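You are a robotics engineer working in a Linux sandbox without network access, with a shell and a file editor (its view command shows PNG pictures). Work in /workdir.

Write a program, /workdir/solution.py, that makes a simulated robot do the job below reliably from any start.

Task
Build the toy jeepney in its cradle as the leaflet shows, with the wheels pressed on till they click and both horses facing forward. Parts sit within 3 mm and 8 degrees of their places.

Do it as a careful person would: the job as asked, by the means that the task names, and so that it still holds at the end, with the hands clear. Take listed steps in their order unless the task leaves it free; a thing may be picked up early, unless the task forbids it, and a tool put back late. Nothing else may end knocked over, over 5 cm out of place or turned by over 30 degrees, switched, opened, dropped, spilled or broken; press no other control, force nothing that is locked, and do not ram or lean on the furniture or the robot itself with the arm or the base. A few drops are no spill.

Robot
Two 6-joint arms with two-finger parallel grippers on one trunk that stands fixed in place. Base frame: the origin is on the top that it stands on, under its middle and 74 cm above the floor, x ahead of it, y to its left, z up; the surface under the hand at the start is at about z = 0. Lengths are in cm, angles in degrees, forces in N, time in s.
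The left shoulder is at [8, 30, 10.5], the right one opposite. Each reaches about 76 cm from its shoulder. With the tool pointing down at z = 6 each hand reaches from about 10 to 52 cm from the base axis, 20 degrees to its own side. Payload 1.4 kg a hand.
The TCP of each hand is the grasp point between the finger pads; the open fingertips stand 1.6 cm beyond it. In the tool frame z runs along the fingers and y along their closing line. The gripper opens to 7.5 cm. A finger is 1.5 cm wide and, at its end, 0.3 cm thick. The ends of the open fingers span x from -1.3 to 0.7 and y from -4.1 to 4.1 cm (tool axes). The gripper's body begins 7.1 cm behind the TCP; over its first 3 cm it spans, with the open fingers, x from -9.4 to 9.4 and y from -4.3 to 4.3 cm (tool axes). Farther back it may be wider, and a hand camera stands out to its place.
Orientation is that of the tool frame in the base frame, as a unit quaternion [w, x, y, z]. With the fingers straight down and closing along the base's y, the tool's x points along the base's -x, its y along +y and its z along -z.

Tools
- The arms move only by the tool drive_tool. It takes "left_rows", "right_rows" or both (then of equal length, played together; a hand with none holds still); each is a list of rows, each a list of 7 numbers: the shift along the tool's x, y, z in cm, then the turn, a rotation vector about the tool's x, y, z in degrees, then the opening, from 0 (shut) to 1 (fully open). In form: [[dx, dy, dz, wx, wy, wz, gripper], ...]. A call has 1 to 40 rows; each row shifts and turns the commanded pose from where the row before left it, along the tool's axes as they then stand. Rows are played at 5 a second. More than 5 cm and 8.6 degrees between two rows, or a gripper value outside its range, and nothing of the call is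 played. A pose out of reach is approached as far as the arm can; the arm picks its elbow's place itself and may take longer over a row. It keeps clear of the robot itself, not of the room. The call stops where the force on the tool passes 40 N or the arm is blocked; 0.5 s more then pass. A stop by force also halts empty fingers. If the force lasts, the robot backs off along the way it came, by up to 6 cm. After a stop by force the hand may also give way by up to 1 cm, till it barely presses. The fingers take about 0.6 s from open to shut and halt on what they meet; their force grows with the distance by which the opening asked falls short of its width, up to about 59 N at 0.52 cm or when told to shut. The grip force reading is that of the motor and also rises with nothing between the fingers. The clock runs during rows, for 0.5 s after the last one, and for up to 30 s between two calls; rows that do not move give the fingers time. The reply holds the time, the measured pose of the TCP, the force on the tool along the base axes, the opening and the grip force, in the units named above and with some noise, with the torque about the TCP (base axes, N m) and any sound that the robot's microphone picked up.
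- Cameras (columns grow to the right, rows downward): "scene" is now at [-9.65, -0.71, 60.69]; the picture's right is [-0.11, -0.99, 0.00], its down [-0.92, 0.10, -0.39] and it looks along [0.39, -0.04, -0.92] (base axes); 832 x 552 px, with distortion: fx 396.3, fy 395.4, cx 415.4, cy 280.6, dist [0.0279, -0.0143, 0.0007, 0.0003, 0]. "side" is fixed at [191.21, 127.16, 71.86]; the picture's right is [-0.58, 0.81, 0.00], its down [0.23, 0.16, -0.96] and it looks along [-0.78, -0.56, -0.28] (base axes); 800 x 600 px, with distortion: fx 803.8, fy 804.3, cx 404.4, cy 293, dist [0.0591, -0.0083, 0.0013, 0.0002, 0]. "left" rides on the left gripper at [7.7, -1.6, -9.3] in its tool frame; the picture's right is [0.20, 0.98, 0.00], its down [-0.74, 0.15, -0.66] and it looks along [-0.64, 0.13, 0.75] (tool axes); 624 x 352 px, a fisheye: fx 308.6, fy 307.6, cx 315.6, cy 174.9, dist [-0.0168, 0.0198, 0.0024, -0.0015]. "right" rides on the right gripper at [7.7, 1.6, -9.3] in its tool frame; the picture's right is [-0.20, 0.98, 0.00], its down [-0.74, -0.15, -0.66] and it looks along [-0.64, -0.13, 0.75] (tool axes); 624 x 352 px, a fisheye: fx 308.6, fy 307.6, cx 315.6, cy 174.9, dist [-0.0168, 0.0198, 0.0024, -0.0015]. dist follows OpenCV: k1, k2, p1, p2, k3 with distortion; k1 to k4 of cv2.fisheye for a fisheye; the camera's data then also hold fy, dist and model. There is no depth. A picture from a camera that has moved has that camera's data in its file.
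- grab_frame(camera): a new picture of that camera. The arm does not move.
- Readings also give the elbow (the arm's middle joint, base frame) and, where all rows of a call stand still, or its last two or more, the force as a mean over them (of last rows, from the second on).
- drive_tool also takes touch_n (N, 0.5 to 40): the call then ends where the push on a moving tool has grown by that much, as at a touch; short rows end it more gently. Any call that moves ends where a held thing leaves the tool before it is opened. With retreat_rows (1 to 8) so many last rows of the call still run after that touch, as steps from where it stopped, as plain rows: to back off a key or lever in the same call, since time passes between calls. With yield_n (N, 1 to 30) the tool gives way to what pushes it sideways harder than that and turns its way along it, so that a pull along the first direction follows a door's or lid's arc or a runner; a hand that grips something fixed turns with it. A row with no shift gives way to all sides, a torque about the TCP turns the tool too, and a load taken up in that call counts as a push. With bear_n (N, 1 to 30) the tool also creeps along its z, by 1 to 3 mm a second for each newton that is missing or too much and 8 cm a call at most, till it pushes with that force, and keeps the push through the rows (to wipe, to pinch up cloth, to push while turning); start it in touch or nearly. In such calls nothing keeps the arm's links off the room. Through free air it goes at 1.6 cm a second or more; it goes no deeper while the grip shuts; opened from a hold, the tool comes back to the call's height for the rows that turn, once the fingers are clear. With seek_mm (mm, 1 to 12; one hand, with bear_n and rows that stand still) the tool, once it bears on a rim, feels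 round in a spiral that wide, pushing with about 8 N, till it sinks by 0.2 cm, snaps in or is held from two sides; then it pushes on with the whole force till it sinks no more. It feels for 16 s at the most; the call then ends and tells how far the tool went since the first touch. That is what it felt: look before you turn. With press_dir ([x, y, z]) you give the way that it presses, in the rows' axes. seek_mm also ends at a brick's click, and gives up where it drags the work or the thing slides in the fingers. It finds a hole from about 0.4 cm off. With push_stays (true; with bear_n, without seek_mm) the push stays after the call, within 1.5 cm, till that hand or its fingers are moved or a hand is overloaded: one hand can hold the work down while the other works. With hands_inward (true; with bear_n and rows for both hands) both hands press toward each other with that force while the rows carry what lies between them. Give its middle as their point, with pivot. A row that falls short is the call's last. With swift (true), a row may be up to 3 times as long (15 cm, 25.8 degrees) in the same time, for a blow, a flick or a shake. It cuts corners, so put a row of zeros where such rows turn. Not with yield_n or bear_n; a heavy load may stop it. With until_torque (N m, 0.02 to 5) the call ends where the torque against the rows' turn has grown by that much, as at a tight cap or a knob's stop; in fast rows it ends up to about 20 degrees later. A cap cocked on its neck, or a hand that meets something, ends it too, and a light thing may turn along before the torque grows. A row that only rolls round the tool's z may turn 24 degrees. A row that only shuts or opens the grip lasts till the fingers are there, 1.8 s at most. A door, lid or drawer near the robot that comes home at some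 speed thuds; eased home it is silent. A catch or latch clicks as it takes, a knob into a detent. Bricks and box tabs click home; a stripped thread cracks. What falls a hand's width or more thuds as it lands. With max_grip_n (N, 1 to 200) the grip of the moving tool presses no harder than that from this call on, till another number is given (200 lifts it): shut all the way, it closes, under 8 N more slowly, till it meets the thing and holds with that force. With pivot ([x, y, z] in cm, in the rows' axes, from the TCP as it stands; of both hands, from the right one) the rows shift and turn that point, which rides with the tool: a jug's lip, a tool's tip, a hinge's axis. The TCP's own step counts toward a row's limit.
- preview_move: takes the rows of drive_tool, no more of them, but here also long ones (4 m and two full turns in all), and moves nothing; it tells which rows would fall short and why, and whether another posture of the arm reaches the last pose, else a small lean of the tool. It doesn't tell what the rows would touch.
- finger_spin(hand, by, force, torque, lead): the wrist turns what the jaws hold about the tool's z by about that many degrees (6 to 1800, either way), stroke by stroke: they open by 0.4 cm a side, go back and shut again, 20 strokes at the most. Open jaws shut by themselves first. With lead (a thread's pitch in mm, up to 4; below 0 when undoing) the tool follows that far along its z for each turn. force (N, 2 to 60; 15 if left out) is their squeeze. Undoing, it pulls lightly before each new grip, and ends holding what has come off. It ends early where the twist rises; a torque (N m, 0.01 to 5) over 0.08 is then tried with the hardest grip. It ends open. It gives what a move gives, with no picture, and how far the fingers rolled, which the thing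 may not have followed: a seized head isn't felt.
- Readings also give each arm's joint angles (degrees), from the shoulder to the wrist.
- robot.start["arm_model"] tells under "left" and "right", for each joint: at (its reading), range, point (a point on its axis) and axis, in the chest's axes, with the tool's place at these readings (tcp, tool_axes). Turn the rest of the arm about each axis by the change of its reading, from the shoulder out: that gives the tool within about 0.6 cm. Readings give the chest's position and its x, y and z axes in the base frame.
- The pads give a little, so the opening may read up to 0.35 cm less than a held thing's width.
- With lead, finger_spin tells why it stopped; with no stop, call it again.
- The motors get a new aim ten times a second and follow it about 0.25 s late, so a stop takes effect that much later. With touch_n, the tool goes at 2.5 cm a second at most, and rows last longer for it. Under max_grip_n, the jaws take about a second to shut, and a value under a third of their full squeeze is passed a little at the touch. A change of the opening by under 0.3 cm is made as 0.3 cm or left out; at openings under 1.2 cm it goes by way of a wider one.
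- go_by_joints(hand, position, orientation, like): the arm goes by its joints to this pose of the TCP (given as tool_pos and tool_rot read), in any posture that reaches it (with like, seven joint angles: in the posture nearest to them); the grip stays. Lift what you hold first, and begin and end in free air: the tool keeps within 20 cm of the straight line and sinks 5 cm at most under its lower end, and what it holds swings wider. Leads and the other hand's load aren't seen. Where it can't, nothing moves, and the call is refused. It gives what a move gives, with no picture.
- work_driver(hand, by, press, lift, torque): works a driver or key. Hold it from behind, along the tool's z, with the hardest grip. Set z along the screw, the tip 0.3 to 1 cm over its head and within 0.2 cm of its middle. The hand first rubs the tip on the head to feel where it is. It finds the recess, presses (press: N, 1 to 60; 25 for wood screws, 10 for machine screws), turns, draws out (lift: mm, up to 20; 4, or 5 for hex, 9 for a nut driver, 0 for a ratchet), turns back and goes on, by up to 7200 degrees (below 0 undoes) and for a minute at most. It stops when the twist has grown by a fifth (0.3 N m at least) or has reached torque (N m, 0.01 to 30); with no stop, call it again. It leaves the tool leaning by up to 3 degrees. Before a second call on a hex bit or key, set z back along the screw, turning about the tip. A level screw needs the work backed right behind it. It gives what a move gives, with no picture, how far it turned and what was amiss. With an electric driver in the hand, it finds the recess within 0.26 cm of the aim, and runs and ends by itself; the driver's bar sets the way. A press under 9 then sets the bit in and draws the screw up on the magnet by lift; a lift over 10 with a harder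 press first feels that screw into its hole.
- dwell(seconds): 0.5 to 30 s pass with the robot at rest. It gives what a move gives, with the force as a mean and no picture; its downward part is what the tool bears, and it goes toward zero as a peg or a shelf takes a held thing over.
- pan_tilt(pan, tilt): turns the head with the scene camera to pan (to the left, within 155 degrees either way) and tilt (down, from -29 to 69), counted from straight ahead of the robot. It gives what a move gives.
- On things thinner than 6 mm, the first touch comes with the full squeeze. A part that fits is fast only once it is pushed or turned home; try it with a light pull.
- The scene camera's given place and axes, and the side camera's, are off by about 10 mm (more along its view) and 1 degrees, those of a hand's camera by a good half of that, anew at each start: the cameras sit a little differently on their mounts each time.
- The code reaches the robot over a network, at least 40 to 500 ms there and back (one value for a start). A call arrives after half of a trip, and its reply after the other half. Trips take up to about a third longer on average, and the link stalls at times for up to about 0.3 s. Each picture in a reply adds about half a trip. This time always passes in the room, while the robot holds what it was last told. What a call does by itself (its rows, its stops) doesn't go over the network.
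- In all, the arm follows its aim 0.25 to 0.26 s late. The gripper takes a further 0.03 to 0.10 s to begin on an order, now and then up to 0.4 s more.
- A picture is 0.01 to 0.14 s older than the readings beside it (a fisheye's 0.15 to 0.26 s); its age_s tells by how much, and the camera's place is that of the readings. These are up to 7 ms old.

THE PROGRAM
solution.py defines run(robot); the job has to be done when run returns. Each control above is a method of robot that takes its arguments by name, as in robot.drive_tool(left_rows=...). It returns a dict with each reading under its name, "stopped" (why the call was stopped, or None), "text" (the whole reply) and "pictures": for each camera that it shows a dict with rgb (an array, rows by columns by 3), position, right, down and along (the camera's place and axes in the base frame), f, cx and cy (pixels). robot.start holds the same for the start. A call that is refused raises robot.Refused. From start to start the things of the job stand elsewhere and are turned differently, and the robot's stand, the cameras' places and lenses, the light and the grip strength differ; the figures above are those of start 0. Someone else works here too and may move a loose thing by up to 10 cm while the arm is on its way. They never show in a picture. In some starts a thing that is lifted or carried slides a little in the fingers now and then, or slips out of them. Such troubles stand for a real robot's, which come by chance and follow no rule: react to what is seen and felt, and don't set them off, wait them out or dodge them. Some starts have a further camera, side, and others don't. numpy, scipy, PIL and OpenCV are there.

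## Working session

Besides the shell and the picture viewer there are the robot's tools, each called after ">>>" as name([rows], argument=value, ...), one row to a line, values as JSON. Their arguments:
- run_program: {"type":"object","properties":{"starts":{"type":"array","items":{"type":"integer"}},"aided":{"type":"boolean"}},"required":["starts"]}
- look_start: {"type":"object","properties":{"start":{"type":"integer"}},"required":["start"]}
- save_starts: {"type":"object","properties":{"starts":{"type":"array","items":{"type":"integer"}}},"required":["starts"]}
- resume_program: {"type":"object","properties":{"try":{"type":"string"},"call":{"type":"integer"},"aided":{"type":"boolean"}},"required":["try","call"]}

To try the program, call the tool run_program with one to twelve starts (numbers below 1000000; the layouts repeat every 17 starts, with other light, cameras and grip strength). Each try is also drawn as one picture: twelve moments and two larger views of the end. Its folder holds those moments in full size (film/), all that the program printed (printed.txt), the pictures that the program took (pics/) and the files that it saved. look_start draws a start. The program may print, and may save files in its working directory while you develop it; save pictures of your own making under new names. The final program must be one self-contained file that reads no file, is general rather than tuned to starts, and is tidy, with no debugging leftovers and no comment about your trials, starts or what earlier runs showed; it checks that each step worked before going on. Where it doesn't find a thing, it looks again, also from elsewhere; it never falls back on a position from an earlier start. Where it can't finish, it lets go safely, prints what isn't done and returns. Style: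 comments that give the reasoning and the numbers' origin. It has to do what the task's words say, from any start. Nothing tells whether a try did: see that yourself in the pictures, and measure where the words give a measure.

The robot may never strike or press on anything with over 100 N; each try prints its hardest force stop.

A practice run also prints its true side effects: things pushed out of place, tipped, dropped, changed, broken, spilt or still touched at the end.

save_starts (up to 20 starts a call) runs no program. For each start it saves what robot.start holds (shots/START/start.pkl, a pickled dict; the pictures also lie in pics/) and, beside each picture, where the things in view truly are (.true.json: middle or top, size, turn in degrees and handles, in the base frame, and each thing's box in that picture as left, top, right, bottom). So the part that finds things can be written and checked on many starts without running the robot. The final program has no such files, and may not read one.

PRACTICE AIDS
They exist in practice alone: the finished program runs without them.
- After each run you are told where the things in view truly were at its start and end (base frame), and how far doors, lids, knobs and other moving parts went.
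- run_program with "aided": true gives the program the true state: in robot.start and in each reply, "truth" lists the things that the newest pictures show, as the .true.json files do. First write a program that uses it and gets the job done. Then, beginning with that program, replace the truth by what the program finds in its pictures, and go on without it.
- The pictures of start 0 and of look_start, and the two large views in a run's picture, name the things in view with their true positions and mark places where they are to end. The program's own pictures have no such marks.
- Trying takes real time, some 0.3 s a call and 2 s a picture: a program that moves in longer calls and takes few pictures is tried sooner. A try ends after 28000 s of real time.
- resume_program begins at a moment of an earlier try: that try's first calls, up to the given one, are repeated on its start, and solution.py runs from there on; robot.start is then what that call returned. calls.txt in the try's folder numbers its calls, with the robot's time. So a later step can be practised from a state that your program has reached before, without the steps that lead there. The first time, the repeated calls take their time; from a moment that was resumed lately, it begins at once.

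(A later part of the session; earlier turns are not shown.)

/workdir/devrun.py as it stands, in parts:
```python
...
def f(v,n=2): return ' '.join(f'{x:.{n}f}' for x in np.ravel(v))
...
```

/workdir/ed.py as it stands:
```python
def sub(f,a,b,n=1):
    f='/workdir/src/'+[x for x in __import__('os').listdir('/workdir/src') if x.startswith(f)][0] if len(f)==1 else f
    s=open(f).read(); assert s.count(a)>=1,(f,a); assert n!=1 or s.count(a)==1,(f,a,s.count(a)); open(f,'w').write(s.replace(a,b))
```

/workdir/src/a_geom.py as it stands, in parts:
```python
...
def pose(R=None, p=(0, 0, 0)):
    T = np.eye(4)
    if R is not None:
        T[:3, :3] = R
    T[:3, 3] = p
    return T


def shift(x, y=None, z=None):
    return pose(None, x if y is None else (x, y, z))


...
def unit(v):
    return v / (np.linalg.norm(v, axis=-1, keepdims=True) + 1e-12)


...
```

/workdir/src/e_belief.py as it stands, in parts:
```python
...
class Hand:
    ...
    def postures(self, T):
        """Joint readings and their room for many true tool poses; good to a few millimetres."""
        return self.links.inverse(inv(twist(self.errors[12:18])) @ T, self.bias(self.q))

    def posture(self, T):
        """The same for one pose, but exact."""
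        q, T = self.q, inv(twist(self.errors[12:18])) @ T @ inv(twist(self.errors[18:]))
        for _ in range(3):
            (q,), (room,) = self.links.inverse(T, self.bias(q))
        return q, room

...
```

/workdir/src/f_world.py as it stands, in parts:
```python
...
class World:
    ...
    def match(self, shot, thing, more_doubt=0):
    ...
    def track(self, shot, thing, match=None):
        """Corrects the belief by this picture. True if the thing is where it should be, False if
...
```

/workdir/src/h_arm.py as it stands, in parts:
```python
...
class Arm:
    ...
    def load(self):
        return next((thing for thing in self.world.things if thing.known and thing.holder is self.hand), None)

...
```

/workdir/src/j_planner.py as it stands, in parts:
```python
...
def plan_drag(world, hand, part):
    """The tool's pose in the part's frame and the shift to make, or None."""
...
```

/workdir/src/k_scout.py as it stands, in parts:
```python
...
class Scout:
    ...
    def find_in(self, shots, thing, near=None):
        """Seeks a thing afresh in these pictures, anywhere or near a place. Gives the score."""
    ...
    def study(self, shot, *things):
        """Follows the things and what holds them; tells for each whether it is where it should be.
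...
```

```bash
cd /workdir && cat src/b_kit.py src/e_belief.py; cat fake.py
```

```text
# ----------------------------------------------------------------------------------------------
# The kit, as measured from close pictures. Each part's frame has the jeepney's front towards -x
# and z = 0 at its underside; a wheel's origin is its middle, with the hub towards +y.
# ----------------------------------------------------------------------------------------------
SIDES = (-1, 1)
DECK, RAIL_TOP, WALL = 4.78, 5.52, 0.22
AXLES_X, AXLE_Z, AXLE_TIP, COLLAR = (-8.9, 7.1), 3.0, 5.4, 4.33
BOARD_TOP = 0.8


def chassis_solids():
    solids = [box(-12.5, 12.33, -4.21, 4.21, 3.7, DECK, BLACK),
              box(-13.31, -12.76, -4.4, 4.4, 3.41, 4.46, CHROME),      # bumper
              box(12.33, 13.41, -1.7, 1.7, 3.75, 3.95, CHROME),        # rear step
              box(-11.55, 11.37, -2.6, 2.6, 0, 1.94, WOOD),            # cradle
              box(-11.55, 11.37, -2.6, 2.6, 1.94, 3.7, ANY)]
    solids += socket(-4.41, 0, 0.48, 3.18, WALL, DECK, RAIL_TOP, CHROME)
    for s in SIDES:
        solids += socket(4.2, s * 3.54, 7.63, 0.47, WALL, DECK, RAIL_TOP, CHROME)
        for x in AXLES_X:
            solids += [box(x - 0.75, x + 0.75, s * 2.6, s * 4.2, 2.25, 3.7, BLACK),
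                       rod((x, AXLE_Z), 0.59, 1, s * 4.2, s * COLLAR, CHROME),
                       rod((x, AXLE_Z), 0.28, 1, s * COLLAR, s * AXLE_TIP, CHROME, 0.24, 8)]
    for peg in [(2.2, 1.95), (2.2, -1.95), (9.2, 1.95), (9.2, -1.95), (-10.6, 0), (-6.8, 0)]:
        solids += [rod(peg, 0.29, 2, DECK, 5.39, WOOD, sides=10), rod(peg, 0.29, 2, 5.39, 5.62, WOOD, 0.18, 10)]
    return solids


def board_slots(side):
    """Kind, place and half opening of the slots in the parts board on that side of the chassis."""
    def slot(kind, x, y, degrees, z, half):
        return kind, flat(x, side * y, degrees * DEG, z), half
    hub_out = 0 if side > 0 else 180
    return [slot("wheel", -8.5, -4.0, hub_out, 3.0, (1.76, 0.84)), slot("wheel", 0, -4.0, hub_out, 3.0, (1.76, 0.84)),
            slot("panel", -4.0, 4.0, 0, BOARD_TOP, (7.66, 0.49)),
            slot("horse", 9.55, 4.8, 90 * side, BOARD_TOP, (0.48, 1.04)),
            slot("windscreen", 9.5, -3.0, 0, BOARD_TOP, (0.5, 3.2))]


def board_solids(side):
    solids = [box(-12.42, 12.42, -6.43, 6.43, 0, BOARD_TOP, WOOD)]
    for _, T, half in board_slots(side):
        solids += socket(*T[:2, 3], *half, WALL, BOARD_TOP, 1.52, WOOD)
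    return solids


def bonnet_solids():
    solids = [box(-3.47, 3.57, -2.73, 2.73, 0, 3.31, RED), box(-3.63, -3.47, -1.49, 1.49, 0.53, 2.9, ANY)]
    for s in SIDES:
        solids += [box(-2.86, 2.71, s * 2.73, s * 5.59, 0.78, 1.02, YELLOW),
                   rod((s * 2.16, 2.2), 0.47, 0, -3.75, -3.47, CHROME)]
        solids += socket(-1.79, s * 1.6, 1.02, 0.51, 0.2, 3.31, 4.02, CHROME)
    return solids


def roof_solids():
    solids = [box(-8.94, 8.94, -4.28, 4.28, 0.54, 1.16, BLUE), box(-2.61, 5.26, -1.93, 1.93, 1.16, 2.9, WOOD)]
    solids += [box(x - 0.13, x + 0.13, -1.95, 1.95, 1.16, 2.92, BLACK) for x in (-0.9, 3.53)]
    solids += socket(-7.25, 0, 0.48, 2.8, WALL, 1.16, 1.76, CHROME)
    for s in SIDES:
        solids += [box(-8.59, 9.0, s * 4.04, s * 4.29, 0, 0.54, YELLOW),
                   box(-5.65, 8.29, s * 3.84, s * 4.15, 1.16, 1.63, CHROME)]
    return solids


def panel_solids():
    bands = [(0, 0.8, ANY), (0.8, 2.23, RED), (2.23, 2.55, YELLOW), (2.55, 3.18, CHROME), (5.47, 6.17, YELLOW)]
    return [box(-7.46, 7.46, -0.33, 0.33, *band) for band in bands] + \
           [box(x - 0.25, x + 0.25, -0.33, 0.33, 3.18, 5.47, CHROME) for x in (-7.21, -3.6, 0, 3.6, 7.21)]


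def windscreen_solids():
    return [box(-0.33, 0.33, -3.03, 3.03, 0, 3.61, RED), box(-0.33, 0.33, -3.03, 3.03, 5.65, 6.15, RED),
            box(-0.1, 0.1, -2.7, 2.7, 3.61, 5.65, ANY)] + \
           [box(-0.33, 0.33, y - 0.18, y + 0.18, 3.61, 5.65, CHROME) for y in (-2.85, 0, 2.85)]


def wheel_solids():
    shoulders = [rod((0, 0), 2.18, 1, s * 0.5, s * 0.67, BLACK, 1.92, 24) for s in SIDES]
    return [rod((0, 0), 2.18, 1, -0.5, 0.5, BLACK, sides=24), *shoulders,
            rod((0, 0), 1.33, 1, 0.67, 0.7, YELLOW, sides=16), rod((0, 0), 0.79, 1, 0.7, 0.73, CHROME)]


def horse_solids():
    outlines = [[(-1.05, 0.55), (-0.6, 0.55), (-0.6, 1.4), (-1.05, 1.4)],      # forelegs
                [(0.5, 0.55), (0.9, 0.55), (0.9, 1.4), (0.5, 1.4)],            # hind legs
                [(-1.05, 1.4), (0.9, 1.4), (0.9, 2.35), (-1.05, 2.35)],        # body
                [(-1.05, 2.35), (-0.3, 2.35), (-0.9, 3.52), (-1.12, 2.8)],     # neck
                [(-1.7, 2.9), (-1.45, 2.6), (-1.12, 2.8), (-0.9, 3.52)],       # head
                [(0.9, 1.8), (1.38, 1.25), (1.42, 1.55), (0.9, 2.25)]]         # tail
    return [box(-0.9, 0.9, -0.38, 0.38, 0, 0.55, CHROME)] + [prism(o, 1, -0.29, 0.29, CHROME) for o in outlines]


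SHAPES = {kind: Shape(solids) for kind, solids in {
    "chassis": chassis_solids(), "left board": board_solids(1), "right board": board_solids(-1),
    "bonnet": bonnet_solids(), "roof": roof_solids(), "panel": panel_solids(),
    "windscreen": windscreen_solids(), "horse": horse_solids(), "wheel": wheel_solids(),
    "bench": [box(-4.97, 4.97, -0.78, 0.78, 0, 1.23, WOOD), box(-4.91, 4.91, -0.74, 0.74, 1.23, 2.12, GREEN)],
    "sign": [box(-0.33, 0.33, -2.56, 2.56, 0, 2.59, CREAM)],
    "leaflet": [prism([(-9.65, 0), (9.65, 0), (5.6, 26.5), (5.3, 26.5)], 1, -21, 21, PAPER)],
}.items()}


def resting(kind, degrees):
    """The pose of a part that lies on the table over the origin, turned by this rotation vector."""
    shape, R = SHAPES[kind], rot(np.array(degrees) * DEG)
    middle = R @ shape.centre
    return pose(R, (-middle[0], -middle[1], -(shape.a @ R[2]).min()))


# The robot's own bodies that show in pictures: the fingers' slides, an arm's foot, the head's pole.
SLIDES = Shape([box(-9.0, 0.6, -4.5, 4.5, -9.0, -6.2, FINGER)])
FOOT = Shape([box(-3.8, 3.8, -10.2, 10.2, 0, 0.6, FINGER), rod((0, 0), 5.2, 2, 0.6, 14, FINGER)])
POLE = Shape([rod((0, 0), 4.6, 2, 0, 4.5, ANY), rod((0, 0), 3.4, 2, 4.5, 11, FINGER),
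              prism([(-3, -2), (1.5, -2), (1.5, 2), (-3, 2)], 2, 11, 66, FINGER,
                    [(-17, -2), (-12, -2), (-12, 2), (-17, 2)])])


OPEN = 7.5
PAD = np.array([-0.1, 0, 0.9])      # the point between the pads, near their tips, that goes on a part


def hand_shape(width):
    """Both fingers in the tool frame: wedges with a straight front edge at +x."""
    sections = [(1.6, -0.68, 0, 0.29), (-1.04, -2.92, 0.06, 0.73), (-4.7, -6.25, 0.3, 2.25), (-6.6, -8.6, 0.3, 2.6)]
    solids = []
    for s in SIDES:
        rings = [[(x, s * (width / 2 + y)) for x, y in ((0.54, inner), (0.54, outer), (back, outer), (back, inner))]
                 for _, back, inner, outer in sections]
        solids += [prism(rings[k], 2, sections[k][0], sections[k + 1][0], FINGER, rings[k + 1]) for k in range(3)]
    return Shape(solids)


# ----------------------------------------------------------------------------------------------
# Belief. One Kalman filter holds the arms' errors and the poses of all things. So every picture
# also calibrates the arm, and the doubt about "this part, seen from that slot" is always known.
# ----------------------------------------------------------------------------------------------
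def spread(cm, degrees):
    return np.r_[np.broadcast_to(cm, 3), np.broadcast_to(degrees, 3) * DEG]


class Belief:
    SIZE = 200

    def __init__(self):
        self.cov, self.members, self.used = np.zeros((self.SIZE, self.SIZE)), [], 0

    def enrol(self, member, count):
        self.members.append(member)
        self.used += count
        return slice(self.used - count, self.used)

    def rewrite(self, slot, rows, noise):
        """The errors in `slot` become `rows` times the present errors, plus fresh noise."""
        self.cov[slot] = rows @ self.cov
        self.cov[:, slot] = self.cov @ rows.T
        self.cov[slot, slot] += noise

    def between(self, a, b):
        """The pose of b in the frame of a, and how it depends on the errors."""
        (A, by_a), (B, by_b) = a.locate(), b.locate()
        T = inv(A) @ B
        return T, by_b - adjoint(inv(T)) @ by_a

    def doubt(self, rows):
        return rows @ self.cov @ rows.T

    def learn(self, rows, cov, step, info):
        """Takes in a fit that began with covariance `cov`, made `step` and brought `info`."""
        gain = self.cov @ rows.T
        change = gain @ np.linalg.solve(cov, step)
        self.cov -= gain @ np.linalg.solve(np.eye(len(step)) + info @ cov, info) @ gain.T
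        self.cov = (self.cov + self.cov.T) / 2
        for member in self.members:
            member.nudge(change[member.slot])


class Thing:
    """A body whose pose is reckoned in its holder's frame: table (None), hand or other thing."""

    def __init__(self, belief, kind):
        self.belief, self.kind, self.shape = belief, kind, SHAPES.get(kind)
        self.slot = belief.enrol(self, 6)
        self.holder, self.local, self.lost = None, None, False

    @property
    def chain(self):
        """The things that carry it, from the table or hand on, and then itself."""
        return [*self.holder.chain, self] if isinstance(self.holder, Thing) else [self]

    @property
    def placed(self):
        """It has a pose, even if only the one where it was last seen."""
        return self.chain[0].local is not None

    @property
    def known(self):
        return self.placed and not any(link.lost for link in self.chain)

    @property
    def pose(self):
        return self.local if self.holder is None else self.holder.pose @ self.local

    def locate(self):
        T, rows = (np.eye(4), np.zeros((6, Belief.SIZE))) if self.holder is None else self.holder.locate()
        rows = adjoint(inv(self.local)) @ rows
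        rows[:, self.slot] += np.eye(6)
        return T @ self.local, rows

    def nudge(self, step):
        if self.local is not None:
            self.local = self.local @ twist(step)

    def noise(self, sigma):
        """The covariance, in its own axes, for these deviations along its holder's axes.
        A thing in a hand turns about the pads."""
        turn = adjoint(inv(self.local) @ shift(PAD if isinstance(self.holder, Hand) else self.local[:3, 3]))
        return turn @ np.diag(sigma ** 2) @ turn.T

    def put(self, holder, local, sigma):
        """Forgets what was known and starts afresh."""
        self.holder, self.local, self.lost = holder, local, False
        self.belief.rewrite(self.slot, np.zeros((6, Belief.SIZE)), self.noise(sigma))

    def hand_to(self, holder, sigma):
        """Changes the holder; the thing stays where it is, within `sigma`."""
        self.local, rows = self.locate() if holder is None else self.belief.between(holder, self)
        self.holder = holder
        self.belief.rewrite(self.slot, rows, self.noise(sigma))

    def gripped_by(self, hand, grip, sigma):
        """The pads centre the thing and turn it into line with them; the rest of its pose stays."""
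        kept, (T, rows) = np.array([1, 0, 1, 0, 1, 0]), self.belief.between(hand, self)
        off = untwist(shift(-PAD) @ T @ grip @ shift(PAD))
        self.holder, self.local = hand, shift(PAD) @ twist(kept * off) @ shift(-PAD) @ inv(grip)
        rows = adjoint(inv(self.local) @ shift(PAD)) @ np.diag(kept) @ adjoint(shift(-PAD) @ T) @ rows
        self.belief.rewrite(self.slot, rows, self.noise(sigma))

    def turn(self, T):
        """It is where it was thought to be, but turned in a way that its outline doesn't show."""
        self.local = self.local @ T
        self.belief.rewrite(self.slot, adjoint(inv(T)) @ np.eye(Belief.SIZE)[self.slot], 0)

    def fall(self):
        """It has left the fingers and lies somewhere below them."""
        T = self.pose
        self.holder, self.local, self.lost = None, shift(-apply(T, self.shape.a)[:, 2].min() * UP) @ T, True

    def loosen(self, sigma):
        self.belief.cov[self.slot, self.slot] += self.noise(sigma)


class Hand:
    """Where the fingers truly are, given the joint readings. The errors are those of the joints'
    zeros, their sag under gravity, the arm's foot, and a rest that changes with the posture."""
    DRIFT = spread(0.08, 0.2)
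    MASSES = np.array([1.3, 1.0, 0.7, 0.8]) * 0.098     # upper arm, forearm, wrist, hand; N m per cm

    def __init__(self, belief, model):
        self.belief, self.links = belief, Linkage(model)
        self.slot = belief.enrol(self, 24)
        self.errors, self.q, self.width = np.zeros(24), None, None
        zero, sag = np.full(6, 2.0 * DEG), np.array([0, 0.1, 0.15, 0.6, 0.6, 0.6]) * DEG
        belief.cov[self.slot, self.slot] = np.diag(np.r_[zero, sag, spread(0.2, 0.3), self.DRIFT] ** 2)

    def nudge(self, step):
        self.errors += step

    def stand_at(self, q, width):
        if self.q is not None and q is not self.q:
            kept = 0.98 * np.exp(-np.linalg.norm(q - self.q) / 0.5)
            drift = slice(self.slot.stop - 6, self.slot.stop)
            self.errors[18:] *= kept
            self.belief.rewrite(drift, kept * np.eye(Belief.SIZE)[drift], np.diag(self.DRIFT ** 2) * (1 - kept ** 2))
        self.q, self.width = q, width

    def torques(self, q):
        T, joints, _ = self.links.forward(q + 1e-4 * np.eye(7, 6, -1))
        heights = np.c_[(joints[:, :2, 2] + joints[:, 1:3, 2]) / 2, joints[:, 3, 2], (T @ [1, 0, -9, 1])[:, 2]]
        return (heights[0] - heights[1:]) @ self.MASSES * 1e4

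    def bias(self, q):
        return self.errors[:6] + self.errors[6:12] * self.torques(q)

    def pose_at(self, q):
        return twist(self.errors[12:18]) @ self.links.forward(q + self.bias(q))[0][0] @ twist(self.errors[18:])

    def postures(self, T):
        """Joint readings and their room for many true tool poses; good to a few millimetres."""
        return self.links.inverse(inv(twist(self.errors[12:18])) @ T, self.bias(self.q))

    def posture(self, T):
        """The same for one pose, but exact."""
        q, T = self.q, inv(twist(self.errors[12:18])) @ T @ inv(twist(self.errors[18:]))
        for _ in range(3):
            (q,), (room,) = self.links.inverse(T, self.bias(q))
        return q, room

    @property
    def pose(self):
        return self.pose_at(self.q)

    @property
    def shape(self):
        return hand_shape(round(self.width, 2))

    def locate(self):
        T, by_joint = self.pose, self.links.jacobian(self.q + self.bias(self.q))
        rows = np.zeros((6, Belief.SIZE))
        rows[:, self.slot] = np.c_[by_joint, by_joint * self.torques(self.q), adjoint(inv(T)), np.eye(6)]
        return T, rows
# rendering fake robot, for logic bugs only
from devrun import *
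import devrun
RGB={TABLE:(182,200,184),BLACK:(30,30,32),CHROME:(170,172,176),WOOD:(200,160,105),RED:(190,40,40),YELLOW:(225,190,50),BLUE:(45,75,170),GREEN:(40,130,70),ANY:(120,120,120),FINGER:(40,40,42),PAPER:(225,215,195),LIGHT:(200,200,200),CREAM:(225,190,50)}
RGB=np.array([RGB[k] for k in range(13)],float)
BACK={v:k for k,v in NAMES.items()}
class Sim:
    class Refused(Exception): pass
    def __init__(s,k,seed=0,slip=0,move=0):
        s.start=pickle.load(open(f'/workdir/shots/{k}/start.pkl','rb')); s.W=W=true_world(k); s.rng=g=np.random.default_rng(seed+100*k); s.slip,s.move=slip,move
        s.cmd={h:quaternion_pose(s.start,h) for h in W.hands}; s.read=dict(s.cmd); s.t=0; s.events=[]; s.F={h:np.zeros(3) for h in W.hands}; s.snapped=set(); s.heard=''
        for h,H in W.hands.items():
            H.errors[:18]=g.normal(size=18)*np.sqrt(np.diag(W.belief.cov)[H.slot][:18])*.7; H.q=H.links.inverse(s.cmd[h])[0][0]; H.width=7.5
            H.camera.local=H.camera.local@twist(g.normal(size=6)*spread(.3,.4))
        x,y=np.meshgrid(np.arange(624.),np.arange(352.)); s.px=np.stack([x,y],-1).reshape(-1,2); s.rays={h:H.lens.rays(s.px) for h,H in W.hands.items()}
        by=lambda k:[t for t in W.things if t.kind==k]; C=by('chassis')[0]; s.C=C; s.seats=[]
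        for sd in SIDES:
            s.seats+=[('wheel',C,flat(x,sd*5.05,(1-sd)*np.pi/2,3),np.array([0,sd,0])) for x in AXLES_X]+[('bench',C,shift(5.7,sd*1.95,DECK),UP),('panel',C,shift(4.2,sd*3.54,DECK),UP),('horse',by('bonnet')[0],shift(-1.79,sd*1.6,3.31),UP)]
            b=by('left board' if sd>0 else 'right board')[0]; s.seats+=[(k,b,T,UP) for k,T,_ in board_slots(sd)]
        s.seats+=[('windscreen',C,shift(-4.41,0,DECK),UP),('bonnet',C,shift(-8.7,0,DECK),UP),('roof',C,shift(3.3,0,10.41),UP),('sign',by('roof')[0],shift(-7.25,0,1.16),UP)]
    def ev(s,*a): m=' '.join(map(str,a)); s.events.append(f'{s.t:.0f}:'+m); log('   SIM',m)
    def held(s,H): return next((t for t in s.W.things if t.holder is H),None)
    def near_seat(s,p,P):
        for k,h,L,way in s.seats:
            if k!=p.kind: continue
            S=h.pose@L; w=h.pose[:3,:3]@way; d=(P-S)[:3,3]; gap=d@w; lat=np.linalg.norm(d-gap*w)
            if k=='panel' and lat<1: lat=abs(d@S[:3,1]); gap-=7.4*abs(P[2,0])*(abs(P[2,0])<.2)
            if lat<.8 and -1.5<gap<(1.05 if way[2]==0 else .8): return h,L,w,gap,lat
    def drop(s,p,why):
        P=p.pose; m=apply(P,p.shape.centre); p.holder=None; g=s.rng
        for r in range(200):
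            turn=RESTS[p.kind][g.integers(len(RESTS[p.kind]))]; T=flat(*(m[:2]+g.normal(size=2)*(1+r/10)),g.uniform(0,7))@resting(p.kind,turn); sk=apply(T,p.shape.skin)
            if gaps(sk,np.zeros(len(sk)),s.W.bodies([p])).min()>.2: break
        p.local=T; s.ev(why,p.kind,turn)
    def row(s,h,r):
        H=s.W.hands[h]; s.cmd[h]=T=s.cmd[h]@twist(np.r_[r[:3],np.array(r[3:6])*DEG]); p=s.held(H); s.F[h]=np.zeros(3)
        if np.abs(r[:6]).max()>1e-4: s.lag=twist(s.rng.normal(size=6)*spread(.03,.1))
        T=T@s.lag; (q,),(room,)=H.links.inverse(T)
        if room<-.1 and s.t>getattr(s,'lim',-9)+8: s.lim=s.t; s.ev('LIMIT',f'{room:.2f}')
        if p:
            if getattr(p,'touch',None):
                T0,w,axle,fl=p.touch; push=-(apply(T,PAD)-apply(T0,PAD))@w
                if push>0:
                    s.F[h]=w*push*(4 if axle else 25)
                    if axle and fl==.25 and push*4>14 and p not in s.snapped: s.snapped.add(p); s.heard='heard: snap'; T0=shift(-.25*w)@T0; p.touch=(T0,w,axle,0)
                    T=T0; (q,),_=H.links.inverse(T)
                else: p.touch=None
            ns=None if getattr(p,'touch',None) else s.near_seat(p,H.pose_at(q)@p.local)
            if ns:
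                hh,L,w,gap,lat=ns; axle=abs(w[2])<.5; floor=(1.0 if axle else .75) if lat>(.25 if axle else .2) and not getattr(p,'inside',0) else (.25 if axle and p not in s.snapped else 0)
                p.inside=floor<.5
                if gap<floor:
                    push=(floor-gap); T=shift(push*w)@T; s.F[h]=w*push*(4 if axle else 25); (q,),_=H.links.inverse(T); p.touch=(T,w,axle,floor)
            elif not getattr(p,'touch',None): p.inside=0
        elif H.width<.3:
            tips=np.array([(x,y,1.6) for x in(-.68,.54) for y in(-.29,.29)]); X=H.pose_at(q)
            for t in s.W.things:
                if t.kind in FACES and t.holder is None:
                    tp=apply(X,tips); tp=tp[tp[:,2].argmin()]; d=t.shape.cast(apply(inv(t.pose),tp+10*UP),-t.pose[2:3,:3])[0][0]
                    if getattr(t,'under',None) is not None and tp[2]<t.under[2]: t.local=shift((tp-t.under)*(1,1,0))@t.local; t.under[:2]=tp[:2]
                    elif d<10: t.under=tp+(10-d)*UP
                    else: t.under=None
                    if t.under is not None: T=shift((t.under[2]-tp[2])*UP)@T; (q,),_=H.links.inverse(T)
        H.q=q; s.read[h]=T; want=r[6]*7.5
        if p:
            if want>H.width+.1:
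                P=p.pose; ns=s.near_seat(p,P)
                if ns and (ns[4]<.3 or p in s.snapped):
                    hh,L=ns[:2]; E=inv(hh.pose@L)@P; p.holder=hh; p.local=L if p.kind=='wheel' and E[1,1]>0 else L@flat(0,0,np.pi*(E[0,0]<0 if p.kind!='wheel' else 1))
                elif apply(P,p.shape.a)[:,2].min()<.4:
                    k=np.abs(P[2,:3]).argmax(); n=P[:3,k]*np.sign(P[2,k]); Rm=rot(np.cross(n,UP))@P[:3,:3]; p.holder=None; p.local=pose(Rm,(*P[:2,3],-(p.shape.a@Rm[2]).min()))
                else: s.drop(p,'LET FALL')
                H.width=want
            elif s.slip and s.rng.random()<s.slip and not getattr(p,'inside',0): s.drop(p,'slip'); H.width=0
        else:
            if want<H.width-.3:
                X=H.pose
                for t in s.W.things:
                    if t.kind in FACES and t.holder not in s.W.hands.values():
                        L=inv(t.pose)@X; d=[min(t.shape.cast(apply(L,PAD+o+(0,sd*H.width/2,0)),-sd*L[None,:3,1])[0][0] for o in np.array([(0,0,0),(.4,0,.4),(-.4,0,.4),(0,0,-.8),(-1,0,-.8)])) for sd in SIDES]
                        if max(d)<H.width and H.width-sum(d)>want:
                            want=H.width-sum(d); Lc=shift(0,(d[1]-d[0])/2,0)@inv(L)
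                            if t.kind!='wheel':
                                k=np.abs(Lc[1,:3]).argmax(); n=Lc[:3,k]*np.sign(Lc[1,k]); a=np.cross(n,[0,1,0]); a=unit(a)*np.arcsin(np.linalg.norm(a)); Lc=shift(PAD)@pose(rot(a))@shift(-PAD)@Lc; want=min((f[1] for f in FACES[t.kind]),key=lambda w:abs(w-want))
                            t.holder=H; t.local=Lc; t.inside=1; t.touch=None; break
            H.width=want
        p=s.held(H); c,rad=arm_balls(H,q[None],H.width); near=[t for t in s.W.things if t is not p]
        if np.abs(r[:6]).max()>1e-3:
            if p: c=np.concatenate([c,apply(p.pose,p.shape.skin)[None]],1); rad=np.r_[rad,np.full(len(p.shape.skin),-.25)]
            for t in near:
                g=gaps(c[0],rad,[(t.shape,t.pose)]).min()
                if g<-.2 and s.t>getattr(t,'hit',-9)+8: t.hit=s.t; s.ev('HIT',t.kind,f'{g:.1f}')
        if s.move and s.rng.random()<s.move:
            c=[t for t in s.W.things if t.holder is None and t.kind in FACES and np.linalg.norm(t.pose[:3,3]-H.pose[:3,3])>20]
            if c:
                t=c[s.rng.integers(len(c))]; T=shift(*s.rng.uniform(-7,7,2),0)@t.local@flat(0,0,s.rng.normal()*.3*(t.local[2,2]>.9)); sk=apply(T,t.shape.skin)
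                if gaps(sk,np.zeros(len(sk)),s.W.bodies([t])).min()>1 and np.linalg.norm(T[:3,3]-H.links.foot)<55: t.local=T; s.ev('moved',t.kind)
    lag=np.eye(4)
    def truth(s): return [dict(name=BACK.get(t.kind,'parts board'),centre=[*(apply(t.pose,t.shape.centre) if t.kind!='chassis' else [*t.pose[:2,3],3.8])],yaw=yaw_of(t.pose)/DEG) for t in s.W.things]
    def drive_tool(s,**a):
        s.heard=''
        for h in s.cmd:
            for r in a.get(h+'_rows',[]):
                assert np.linalg.norm(r[:3])<=5 and np.linalg.norm(r[3:6])<=8.6; s.row(h,r); s.t+=.2
        s.t+=.7; o={'stopped':None,'clock':s.t,'text':s.heard}
        for h,T in s.read.items(): o.update({h+'_tool_pos':T[:3,3],h+'_tool_rot':np.roll(Rotation.from_matrix(T[:3,:3]).as_quat(),1),h+'_width':round(s.W.hands[h].width,2),h+'_ft_force':s.F[h]})
        return o
    def grab_frame(s,camera):
        H=s.W.hands[camera]; rays=s.rays[camera]; sc=s.W.scene(H); out=[]; Rm=H.camera.pose[:3,:3]
        for part in np.array_split(rays,8):
            d,who,col,n=cast(sc,part); sh=np.where(who<0,1,.68+.32*np.abs(n@Rm.T@unit(np.array([.35,.2,.9])))); out.append(RGB[col]*sh[:,None])
        im=cv2.GaussianBlur(np.vstack(out).reshape(352,624,3),(0,0),.8)+s.rng.normal(size=(352,624,3))*2; s.t+=.5
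        return {'text':'taken','truth':s.truth(),'pictures':{camera:dict(s.start['pictures'][camera],rgb=im.clip(0,255).astype(np.uint8))}}
    def report(s):
        bad=[k for k,h,L,w in s.seats if not h.kind.endswith('board') and not any(t.holder is h and t.kind==k and np.abs(t.local-L)[:3,3].max()<.1 and (k in LOOK_ALIKE_TURNED and k!='panel' and k!='windscreen' or np.abs(t.local-L).max()<.1) for t in s.W.things)]
        return 'OK' if not bad else 'MISSING '+','.join(bad)
if __name__=='__main__':
    o=dict(a.split('=') for a in sys.argv[1:] if '=' in a)
    for k in [int(a) for a in sys.argv[1:] if '=' not in a]:
        d=f'/tmp/fk/{k}'; os.system(f'rm -rf {d}; mkdir -p {d}'); os.chdir(d); S=Sim(k%17,k//17,float(o.get('slip',0)),float(o.get('move',0))); t0=time.time()
        try: main(S,eval(o.get('steps','None')))
        except Exception: traceback.print_exc()
        import resource
        print(k,S.report(),f'{time.time()-t0:.0f}s robot {S.t:.0f}s rss {resource.getrusage(0).ru_maxrss//1024}MB',' | '.join(S.events)[:600],flush=True)
```

```bash
cd /workdir && export OMP_NUM_THREADS=1 OPENBLAS_NUM_THREADS=1 && cat src/d_arm.py && cat t24.py && cat > t27.py <<'E'
from devrun import *
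import devrun
B,n=pickle.load(open('/tmp/fk/2/ck_4.pkl','rb'))
part=B.benches[0]; hand=B.left.hand
touch,pull=plan_drag(B.world,hand,part)
X=part.pose@touch
for up in (0,.6,1.5,2.5,4,7.5):
    q,r=hand.posture(shift(up*UP)@X); q2,r2=hand.postures((shift(up*UP)@X)[None]); print(up,f(q/DEG,1),f(r/DEG,1),'|',f(q2/DEG,1),f(r2/DEG,1))
print(f(hand.links.low/DEG),f(hand.links.high/DEG))
E
python t27.py
```

```text
# ----------------------------------------------------------------------------------------------
# Kinematics. Joints here are (slew, shoulder, elbow, pitch, swing, roll), alike for both arms,
# with swing 0 for a straight wrist. The lengths are those of robot.start["arm_model"].
# ----------------------------------------------------------------------------------------------
SHOULDER, UPPER_ARM, WRIST = (2.0, 10.5), 26.4, 7.4
FOREARM, FOREARM_RISE = np.hypot(24.5, 6.0), np.arctan2(6.0, 24.5)
WRIST_IN_TOOL = np.array([-4.41, 0, -16.63])
LEVEL_TOOL = np.array([[0.0, 0, 1], [0, 1, 0], [-1, 0, 0]])


def turns(axis, angles):
    R = np.zeros((len(angles), 3, 3))
    i, j = (axis + 1) % 3, (axis + 2) % 3
    R[:, axis, axis] = 1
    R[:, i, i] = R[:, j, j] = np.cos(angles)
    R[:, j, i], R[:, i, j] = np.sin(angles), -np.sin(angles)
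    return R


class Linkage:
    """Forward and inverse kinematics of one arm, for many postures at once."""

    def __init__(self, model):
        used = [0, 1, 3, 4, 5, 6]
        self.foot = np.r_[model["point"][0][:2], 0.0]
        spans = np.array(model["range"])[used] - np.array([0, 0, 0, 0, 90, 0])[:, None]
        spans[0] *= model["axis"][0][2]
        self.low, self.high = np.sort(spans * DEG, axis=1).T

    def forward(self, q):
        """Tool poses; the places of shoulder, elbow, pitch joint and wrist; the swing axis."""
        q = np.atleast_2d(q)
        slew = turns(2, q[:, 0])
        forearm, pitch = q[:, 1] + q[:, 2] - np.pi / 2 - FOREARM_RISE, q[:, 1:4].sum(1) - np.pi / 2
        joints = [self.foot + slew @ np.array([SHOULDER[0], 0, SHOULDER[1]])]
        for length, dip in ((UPPER_ARM, q[:, 1] - np.pi / 2), (FOREARM, forearm), (WRIST, pitch)):
            link = slew @ turns(1, dip)
            joints.append(joints[-1] + length * link[:, :, 0])
        T = np.tile(np.eye(4), (len(q), 1, 1))
        T[:, :3, :3] = link @ turns(2, q[:, 4]) @ turns(0, q[:, 5]) @ LEVEL_TOOL
        T[:, :3, 3] = joints[-1] - T[:, :3, :3] @ WRIST_IN_TOOL
        return T, np.stack(joints, 1), link[:, :, 2]

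    def inverse(self, T, bias=0):
        """Joint readings for tool poses, if the joints stand `bias` beyond them; and their room."""
        T = np.reshape(T, (-1, 4, 4))
        w = T[:, :3, 3] + T[:, :3, :3] @ WRIST_IN_TOOL - self.foot
        middle = (self.low[0] + self.high[0]) / 2
        slew = (np.arctan2(w[:, 1], w[:, 0]) - middle + np.pi) % (2 * np.pi) + middle - np.pi
        R = turns(2, -slew) @ T[:, :3, :3] @ LEVEL_TOOL.T
        pitch, swing = np.arctan2(-R[:, 2, 0], R[:, 0, 0]), np.arcsin(np.clip(R[:, 1, 0], -1, 1))
        roll = np.arctan2(-R[:, 1, 2], R[:, 1, 1])
        out = np.hypot(w[:, 0], w[:, 1]) - WRIST * np.cos(pitch) - SHOULDER[0]
        up = w[:, 2] + WRIST * np.sin(pitch) - SHOULDER[1]
        cos_bend = (out ** 2 + up ** 2 - UPPER_ARM ** 2 - FOREARM ** 2) / (2 * UPPER_ARM * FOREARM)
        bend = np.arccos(np.clip(cos_bend, -1, 1))
        shoulder = np.arctan2(out, up) - np.arctan2(FOREARM * np.sin(bend), UPPER_ARM + FOREARM * np.cos(bend))
        elbow = bend + FOREARM_RISE
        q = np.c_[slew, shoulder, elbow, pitch + np.pi / 2 - shoulder - elbow, swing, roll]
        return q - bias, np.where(np.abs(cos_bend) < 1, self.room(q - bias), -1)

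    def jacobian(self, q):
        """How the tool moves, in its own axes, with each joint."""
        nearby = self.forward(q + 1e-4 * np.eye(7, 6, -1))[0]
        steps = inv(nearby[0]) @ nearby[1:] * 1e4
        return np.c_[steps[:, :3, 3], steps[:, [2, 0, 1], [1, 2, 0]]].T

    def room(self, q):
        """Distance (rad) from the limits. A straight elbow counts as one, and so does a wrist within
        7 cm of the slew axis, where small steps of the tool ask for great ones of that joint."""
        forearm, pitch = q[:, 1] + q[:, 2] - FOREARM_RISE, q[:, 1:4].sum(1)
        out = SHOULDER[0] + UPPER_ARM * np.sin(q[:, 1]) + FOREARM * np.sin(forearm) + WRIST * np.sin(pitch)
        return np.c_[q - self.low, self.high - q, (q[:, 2] - FOREARM_RISE) / 3, (out - 7) / 15].min(1)
from load import *
for s in map(int,sys.argv[1:]):
    W=true_world(s)
    for H in W.hands.values(): H.parking=np.r_[(-1 if H.name=='right' else 1)*1.8,FOLDED,0]
    H=W.hands['left']
    for t in W.things:
        r=np.linalg.norm(t.pose[:2,3]-H.links.foot[:2])
        if t.holder is None and t.kind in('bench','bonnet','sign') and r>66:
            take=Planner(W,t).take.min()
            t0=time.time(); p=plan_drag(W,H,t)
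            if p is None: print(s,t.kind,f'{r:.1f} take {take:.1f} NONE'); continue
            X=t.pose@p[0]; q,room=H.posture(X); tip=apply(p[0],(0,0,1.6))
            print(s,t.kind,f'{r:.1f} take {take:.1f} tilt {np.degrees(np.arccos(-X[2,2])):.0f} roll {q[5]/DEG:.0f} room {room/DEG:.1f} tip in part',tip,'pull in part',p[1]@t.pose[:3,:3],f'{time.time()-t0:.1f}s')
0 -1.9 78.4 28.0 17.1 -8.8 -55.8 4.7 | -1.9 77.4 28.0 17.0 -8.8 -55.8 4.7
0.6 -1.9 78.5 26.3 18.7 -8.8 -55.8 4.2 | -1.9 77.6 26.3 18.5 -8.8 -55.8 4.2
1.5 -1.9 79.2 22.8 21.5 -8.8 -55.8 3.0 | -1.9 78.3 22.7 21.3 -8.8 -55.9 3.0
2.5 -1.9 82.0 14.8 26.6 -8.8 -55.8 -57.3 | -1.9 81.1 14.8 26.5 -8.8 -55.9 -57.3
4 -1.9 80.4 14.8 28.3 -8.8 -55.8 -57.3 | -1.9 79.5 14.8 28.1 -8.8 -55.9 -57.3
7.5 -2.0 76.7 14.8 32.0 -8.7 -55.8 -57.3 | -2.0 75.7 14.8 31.8 -8.8 -55.9 -57.3
-173.00 -88.00 2.00 -88.00 -88.00 -118.00 148.00 118.00 175.00 88.00 88.00 118.00
```

```bash
cd /workdir && export OMP_NUM_THREADS=1 OPENBLAS_NUM_THREADS=1 && cat ed.py && python - <<'E'
from ed import sub
sub('l',"lambda: shift(2.5 * UP) @ part.pose @ touch, 0)","lambda: shift(2.5 * UP + 1.5 * unit(pull)) @ part.pose @ touch, 0)")
sub('k',"""        self.study(second)
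        if self.find_in([second], thing, middle):
            well_seen &= bool(self.world.track(shot, thing))
""","""        as_expected = self.study(second, thing)[thing] and self.world.match(second, thing).score > 0.7
        if as_expected or self.find_in([second], thing, middle):
            well_seen &= bool(self.world.track(shot, thing))
""")
E
cat src/c_vision.py | sed -n 1,267p
```

```text
def sub(f,a,b,n=1):
    f='/workdir/src/'+[x for x in __import__('os').listdir('/workdir/src') if x.startswith(f)][0] if len(f)==1 else f
    s=open(f).read(); assert s.count(a)>=1,(f,a); assert n!=1 or s.count(a)==1,(f,a,s.count(a)); open(f,'w').write(s.replace(a,b))


# ----------------------------------------------------------------------------------------------
# Pictures. A thing's pose is found by laying the edges of its shape on those in a hand camera's
# picture. A "scene" is a list of (shape, pose in the camera's frame), the thing sought first.
# ----------------------------------------------------------------------------------------------
QUARTER_TURN = np.array([[0.0, 1], [-1, 0]])
IMAGE_CIRCLE = 325      # px; the fisheye's picture is black outside this radius
TABLE_TINT = np.array([0.91, 1, 0.92])


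def ramp(x, zero, one):
    return np.clip((x - zero) / (one - zero), 0, 1)


def colour_classes(image):
    """How well each pixel suits each colour class, for a picture with the table at 200."""
    hue, sat, val = cv2.split(cv2.cvtColor(cv2.GaussianBlur(image, (0, 0), 0.6) + 4, cv2.COLOR_RGB2HSV))

    def near(centre, inner, outer):
        return ramp(np.abs((hue - centre + 180) % 360 - 180), outer, inner)
    dark = ramp(val, 135, 85) * ramp(sat * val, 32, 18)
    classes = {TABLE: near(120, 45, 70) * ramp(sat, 0.5, 0.35) * ramp(val, 45, 90),
               BLACK: dark, FINGER: dark, LIGHT: 1 - dark, ANY: np.full_like(val, 0.5),
               CHROME: 0.25 + 0.45 * ramp(val, 60, 130) * ramp(sat, 0.5, 0.25),
               WOOD: near(34, 7, 16) * ramp(sat, 0.22, 0.38) * ramp(val, 25, 50) * ramp(sat, 0.95, 0.75),
               RED: near(2, 12, 22) * ramp(sat, 0.25, 0.45) * ramp(val, 25, 50),
               YELLOW: near(44, 9, 16) * ramp(sat, 0.3, 0.55) * ramp(val, 35, 70),
               BLUE: near(222, 20, 35) * ramp(sat, 0.15, 0.35) * ramp(val, 15, 35),
               GREEN: near(140, 20, 35) * ramp(sat, 0.3, 0.48) * ramp(val, 15, 35),
               PAPER: near(25, 35, 55) * ramp(sat, 0.36, 0.26) * ramp(val, 85, 120)}
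    # The sign is yellow, but its face pales under the lamps. Blurred edges of wood give such stripes too.
    pale = near(49, 7, 14) * ramp(sat, 0.1, 0.16) * ramp(val, 150, 200)
    classes[CREAM] = np.maximum(classes[YELLOW], cv2.morphologyEx(pale, cv2.MORPH_OPEN, np.ones((3, 3))))
    return (255 * np.stack([classes[c] for c in sorted(classes)], -1)).astype(np.uint8)


class Lens:
    def __init__(self, picture):
        self.size = np.array(picture["rgb"].shape[1::-1])
        self.focal, self.centre = np.array([picture["f"], picture["fy"]]), np.array([picture["cx"], picture["cy"]])
        self.stretch = np.r_[np.asarray(picture["dist"])[::-1], 1]

    def project(self, P):
        r = np.hypot(P[..., 0], P[..., 1]) + 1e-9
        angle = np.arctan2(r, P[..., 2])
        return (angle * np.polyval(self.stretch, angle ** 2) / r)[..., None] * P[..., :2] * self.focal + self.centre

    def rays(self, pixels):
        u = (pixels - self.centre) / self.focal
        angle = r = np.linalg.norm(u, axis=-1) + 1e-9
        for _ in range(3):
            angle = r / np.polyval(self.stretch, angle ** 2)
        return np.concatenate([u * (np.sin(angle) / r)[..., None], np.cos(angle)[..., None]], -1)

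    def shows(self, pixels, margin=5):
        return ((pixels > margin) & (pixels < self.size - 1 - margin)).all(-1) & \
               (np.linalg.norm(pixels - self.centre, axis=-1) < IMAGE_CIRCLE + 5 - margin)

    def flow(self, T, P):
        """How the pixels of a body's points P move with a small step of its pose T."""
        seen = apply(T, P)
        shifts = np.stack([self.project(seen + 1e-3 * axis) - self.project(seen) for axis in T[:3, :3].T], -1) * 1e3
        return np.concatenate([shifts, np.cross(P[:, None], shifts)], -1)


class View(Lens):
    def __init__(self, picture):
        super().__init__(picture)
        # Exposure and colour cast vary; the lit part of the pale green table sets them right.
        image = picture["rgb"].astype(np.float32)
        spots = cv2.GaussianBlur(image, (0, 0), 2)[::4, ::4].reshape(-1, 3)
        red, green, blue = spots.T
        table = spots[(green > 1.01 * np.maximum(red, blue)) & (green < 1.3 * red) & (green > 70)]
        if len(table) > 100:
            lit = np.median(table[table[:, 1] >= np.percentile(table[:, 1], 60)], axis=0)
            image *= (200 / lit[1] * np.clip(TABLE_TINT * lit[1] / lit, 0.9, 1.1)).astype(np.float32)
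        self.image = image
        self.classes = {0: colour_classes(self.image)}

    def suits(self, pixels, colours, blur=0):
        if blur not in self.classes:
            self.classes[blur] = cv2.blur(self.classes[0], (2 * blur + 1, 2 * blur + 1))
        x, y = np.moveaxis(np.clip(pixels + 0.5, 0, self.size - 1).astype(int), -1, 0)
        return self.classes[blur][y, x, colours] / np.float32(255)

    def colours(self, pixels):
        return cv2.remap(self.image, pixels.astype(np.float32), None, cv2.INTER_LINEAR,
                         borderMode=cv2.BORDER_REPLICATE)


def cast(scene, rays):
    """For each ray: distance, index in the scene, colour class and normal of what it meets."""
    n = len(rays)
    depth, who, colour, normal = np.full(n, 1e3), np.full(n, -1), np.full(n, TABLE), np.zeros((n, 3))
    for index, (shape, T) in enumerate(scene):
        centre = apply(T, shape.centre)
        along = rays @ centre
        i = np.flatnonzero((centre @ centre - along ** 2 < shape.radius ** 2) & (along > -shape.radius))
        if len(i):
            d, face = shape.cast(inv(T)[:3, 3], rays[i] @ T[:3, :3])
            nearer = d < depth[i]
            i, face = i[nearer], face[nearer]
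            depth[i], who[i], colour[i] = d[nearer], index, shape.colour[face]
            normal[i] = shape.normal[face] @ T[:3, :3].T
    return depth, who, colour, normal


class Edges:
    """Points on the edges of a scene's first thing that should show, about `gap` pixels apart."""

    def __init__(self, lens, scene, gap, most=400):
        shape, T = scene[0]
        facing = shape.normal @ inv(T)[:3, 3] > shape.offset
        one, other = facing[shape.face1], facing[shape.face2]
        shown = np.where(shape.smooth, one != other, one | other)
        A, B = apply(T, shape.a[shown]), apply(T, shape.b[shown])
        ends = np.r_[0, np.cumsum(np.linalg.norm(unit(A) - unit(B), axis=1) * lens.focal[0])]
        gap = max(gap, ends[-1] / (3 * most))
        marks = np.arange(gap / 2, ends[-1], gap)
        k = np.searchsorted(ends, marks) - 1
        P = A[k] + (B - A)[k] * ((marks - ends[k]) / np.diff(ends)[k])[:, None]
        pixels = lens.project(P)
        normal = unit(lens.project(P + 0.01 * unit(B - A)[k]) - pixels) @ QUARTER_TURN
        keep = lens.shows(pixels) & (P[:, 2] > 1)
        P, pixels, normal = P[keep], pixels[keep], normal[keep]

        # Rays just either side tell whether an edge is hidden, and which colours meet at it.
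        def beside(offset):
            hits = cast(scene, lens.rays(np.vstack([pixels - offset * normal, pixels + offset * normal])))
            return (h.reshape(2, len(pixels), *h.shape[1:]) for h in hits)
        depth, who, colour, face = beside(0.7)
        distance = np.linalg.norm(P, axis=1)
        slack = 0.2 + distance / 200
        own = (who == 0) & (np.abs(depth - distance) < slack)
        step = (colour[0] != colour[1]) | ((face[0] * face[1]).sum(1) < 0.8) | (np.ptp(depth, axis=0) > 2 * slack)
        keep = own.any(0) & (depth.min(0) > distance - slack) & step
        self.points, pixels, normal, colour = apply(inv(T), P[keep]), pixels[keep], normal[keep], colour[:, keep]

        # Creases may not show at all, thin stripes blur and chrome takes any colour: they count less.
        _, _, farther, _ = beside(2.5)
        self.plain = colour[0] != colour[1]
        broad = (farther == colour).all(0) & ~np.isin(colour, (CHROME, ANY)).any(0)
        self.trust = np.where(self.plain, np.where(broad, 1, 0.35), 0.12)
        self.length = self.trust.sum() * gap
        colour[(colour == TABLE) & (colour[::-1] == FINGER)] = LIGHT    # the room may be behind a finger
        self.pixels, self.normal, self.colour = pixels, normal, colour
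        self.flow = lens.flow(T, self.points)
        self.across = np.einsum("na,nak->nk", self.normal, self.flow)

    def doubt(self, cov):
        """How far (px) the edges may be off for this covariance of the pose."""
        return np.sqrt(np.einsum("nak,kl,nal->", self.flow, cov, self.flow) / len(self.flow))

    def find(self, view, reach):
        """For each point, the offset (px) and quality (0..1) of the best edge within `reach`."""
        offsets = np.arange(-reach - 1.5, reach + 1.6, 0.5)
        line = self.pixels[:, None] + offsets[:, None] * self.normal[:, None]
        profile = sum(view.colours(line + side * (self.normal @ QUARTER_TURN)[:, None]) for side in (-1.5, 0, 1.5)) / 3
        change = profile[:, 4:] - profile[:, :-4] + profile[:, 3:-1] - profile[:, 1:-3]
        strength = np.linalg.norm(change, axis=2) / 1.5
        before, here, after = strength[:, :-2], strength[:, 1:-1], strength[:, 2:]
        offsets, line = offsets[3:-3], line[:, 3:-3]
        peak = offsets + 0.25 * (before - after) / np.minimum(before - 2 * here + after, -1e-6)
        quality = ((here >= before) & (here > after)) / (1 + ((10 + 0.06 * profile[:, 3:-3].mean(2)) / (here + 1e-6)) ** 2)

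        # The right colours have to lie on the right sides, and black is darker than all else.
        (aa, ab), (ba, bb) = [[view.suits(line + side * self.normal[:, None], colour[:, None])
                               for side in (-2, 2)] for colour in self.colour]
        quality *= (0.1 + np.sqrt(aa * bb)) * np.where(aa - ab + bb - ba < -0.1, 0.1, 1)
        dark = np.isin(self.colour, (BLACK, FINGER)).astype(int)
        quality *= np.where((dark[0] - dark[1])[:, None] * change[:, 1:-1].sum(2) < 0, 0.1, 1)
        best = np.arange(len(line)), (quality * np.exp(-(offsets / reach) ** 2)).argmax(1)
        return np.clip(peak[best], -reach, reach), quality[best]


def presence(view, scene):
    """The share of the first thing's pixels that look more like it than like what is behind it.
    This needs no sharp edges. It is a half if too little shows to tell, or only chrome."""
    shape, T = scene[0]
    P = apply(T, shape.centre + (shape.hi.max(0) - shape.centre) * np.random.default_rng(0).uniform(-0.9, 0.9, (400, 3)))
    P = P[view.shows(view.project(P)) & (P[:, 2] > 1)]
    (_, who, own, _), behind = cast(scene, unit(P)), cast(scene[1:], unit(P))[2]
    use = (who == 0) & (own != behind) & ~np.isin(own, (CHROME, ANY))
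    if use.sum() < 60:
        return 0.5
    pixels = view.project(P[use])
    return np.mean(view.suits(pixels, own[use]) > np.maximum(view.suits(pixels, behind[use]) - 0.1, 0.3))


def lettering(view, T):
    """How well the face of a sign at T shows its word upright, and how well upside down.
    The word is 4.4 by 0.65 cm and is compared at 20 px a cm."""
    ink = cv2.putText(np.zeros((60, 400), np.uint8), "PALENGKE", (8, 52), cv2.FONT_HERSHEY_SIMPLEX, 2, 255, 8)
    x, y, w, h = cv2.boundingRect(ink)
    word = np.pad(cv2.resize(ink[y:y + h, x:x + w], (88, 13), interpolation=cv2.INTER_AREA), 3)
    word, face = cv2.GaussianBlur(word.astype(np.float32), (0, 0), 1.2), np.sign(inv(T)[0, 3])
    grid = np.stack(np.meshgrid(face * np.arange(-52, 53), np.arange(40, 11, -1)), -1) / 20
    dark = -view.colours(view.project(apply(T, np.insert(grid, 0, 0.33 * face, axis=2))))[..., 1]
    return [cv2.matchTemplate(np.rot90(dark, k).copy(), word, cv2.TM_CCOEFF_NORMED).max() for k in (0, 2)]


def rough_step(view, scene, cov, rng):
    """Searches within `cov` for the step that best brings the colours to their sides of the edges.
    Gives the step, its merit (0..1) and the width (px) of the edges that were used."""
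    edges = Edges(view, scene, 3, most=130)
    use = edges.plain
    if use.sum() < 6:
        return np.zeros(6), 0, 0
    pixels, normal, flow, (inner, outer) = edges.pixels[use], edges.normal[use], edges.flow[use], edges.colour[:, use]
    blur = int(np.clip(min(edges.doubt(cov) / 3, pixels.std(0).mean() / 5), 1, 5))
    mean, spread, stiffness = np.zeros(6), 2 * cov, np.linalg.inv(cov)
    for count in (400, 150, 150, 150, 150):
        steps = np.vstack([mean, mean + rng.standard_normal((count, 6)) @ np.linalg.cholesky(spread).T])
        moved = pixels + (steps @ flow.reshape(-1, 6).T).reshape(len(steps), -1, 2)
        merit = (view.suits(moved - (blur + 0.5) * normal, inner, blur) *
                 view.suits(moved + (blur + 0.5) * normal, outer, blur)) @ edges.trust[use] / edges.trust[use].sum()
        best = steps[np.argsort(0.001 * ((steps @ stiffness) * steps).sum(1) - merit)[:20]]
        mean, spread = best.mean(0), 0.8 * np.cov(best.T) + 0.2 * spread
    return best[0], merit.max(), blur


class Match:
    """The pose of a scene's first thing, which is expected there within the covariance `cov`."""
    LEAST = 10          # edge points needed to say anything
    EDGE_ERROR = 0.6    # px; neighbouring points share their errors, so at most 40 count in full

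    def __init__(self, view, scene, cov):
        (shape, start), others = scene[0], scene[1:]
        self.pose, self.score, self.length = start, 0, 0
        edges = Edges(view, scene, 3)
        if len(edges.pixels) < self.LEAST:
            return
        doubt, rng, scale = edges.doubt(cov), np.random.default_rng(0), 1
        if edges.length < 15 + 4 * doubt:       # a scrap of a thing fits in too many places
            return
        while doubt * scale > 2.5:
            step, _, blur = rough_step(view, [(shape, self.pose)] + others, cov * scale ** 2, rng)
            self.pose, scale = self.pose @ twist(step), min(scale / 3, 1.5 * blur / doubt)

        # Rounded edges and errors of the shapes come to about 0.5 mm, which is a pixel at 14 cm.
        stiffness = np.linalg.inv(cov)
        coarse = np.clip(14 / np.median(np.linalg.norm(apply(start, edges.points), axis=1)), 1, 2)
        for reach in coarse * np.array((5, 3.5, 2.5) if doubt > 1.2 else (3.5, 2.5)):
            if self.pose is not start:
                edges = Edges(view, [(shape, self.pose)] + others, 3)
            if len(edges.pixels) < self.LEAST:
                return
            offset, quality = edges.find(view, reach)
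            weight = quality * np.sqrt(edges.trust)
            weight *= min(1, 40 / (weight.sum() + 1e-9)) / (coarse * self.EDGE_ERROR) ** 2
            so_far, step = untwist(inv(start) @ self.pose), np.zeros(6)
            for _ in range(5):
                robust = weight / (1 + (3 * (offset - edges.across @ step) / reach) ** 2) ** 2
                self.info = (edges.across.T * robust) @ edges.across
                step = np.linalg.solve(self.info + stiffness, edges.across.T @ (robust * offset) - stiffness @ so_far)
            self.pose = self.pose @ twist(step)
        fits = quality * np.exp(-((offset - edges.across @ step) / coarse) ** 2 / 2)
        self.step = untwist(inv(start) @ self.pose)
        self.surprise = np.sqrt(self.step @ stiffness @ self.step)      # in standard deviations
        self.score = np.average(fits, weights=edges.trust)
        self.length = edges.length

    @property
    def evidence(self):
        """Edges that are laid anywhere on a busy picture score up to about 0.25."""
        return (self.score - 0.25) * np.sqrt(self.length)
```

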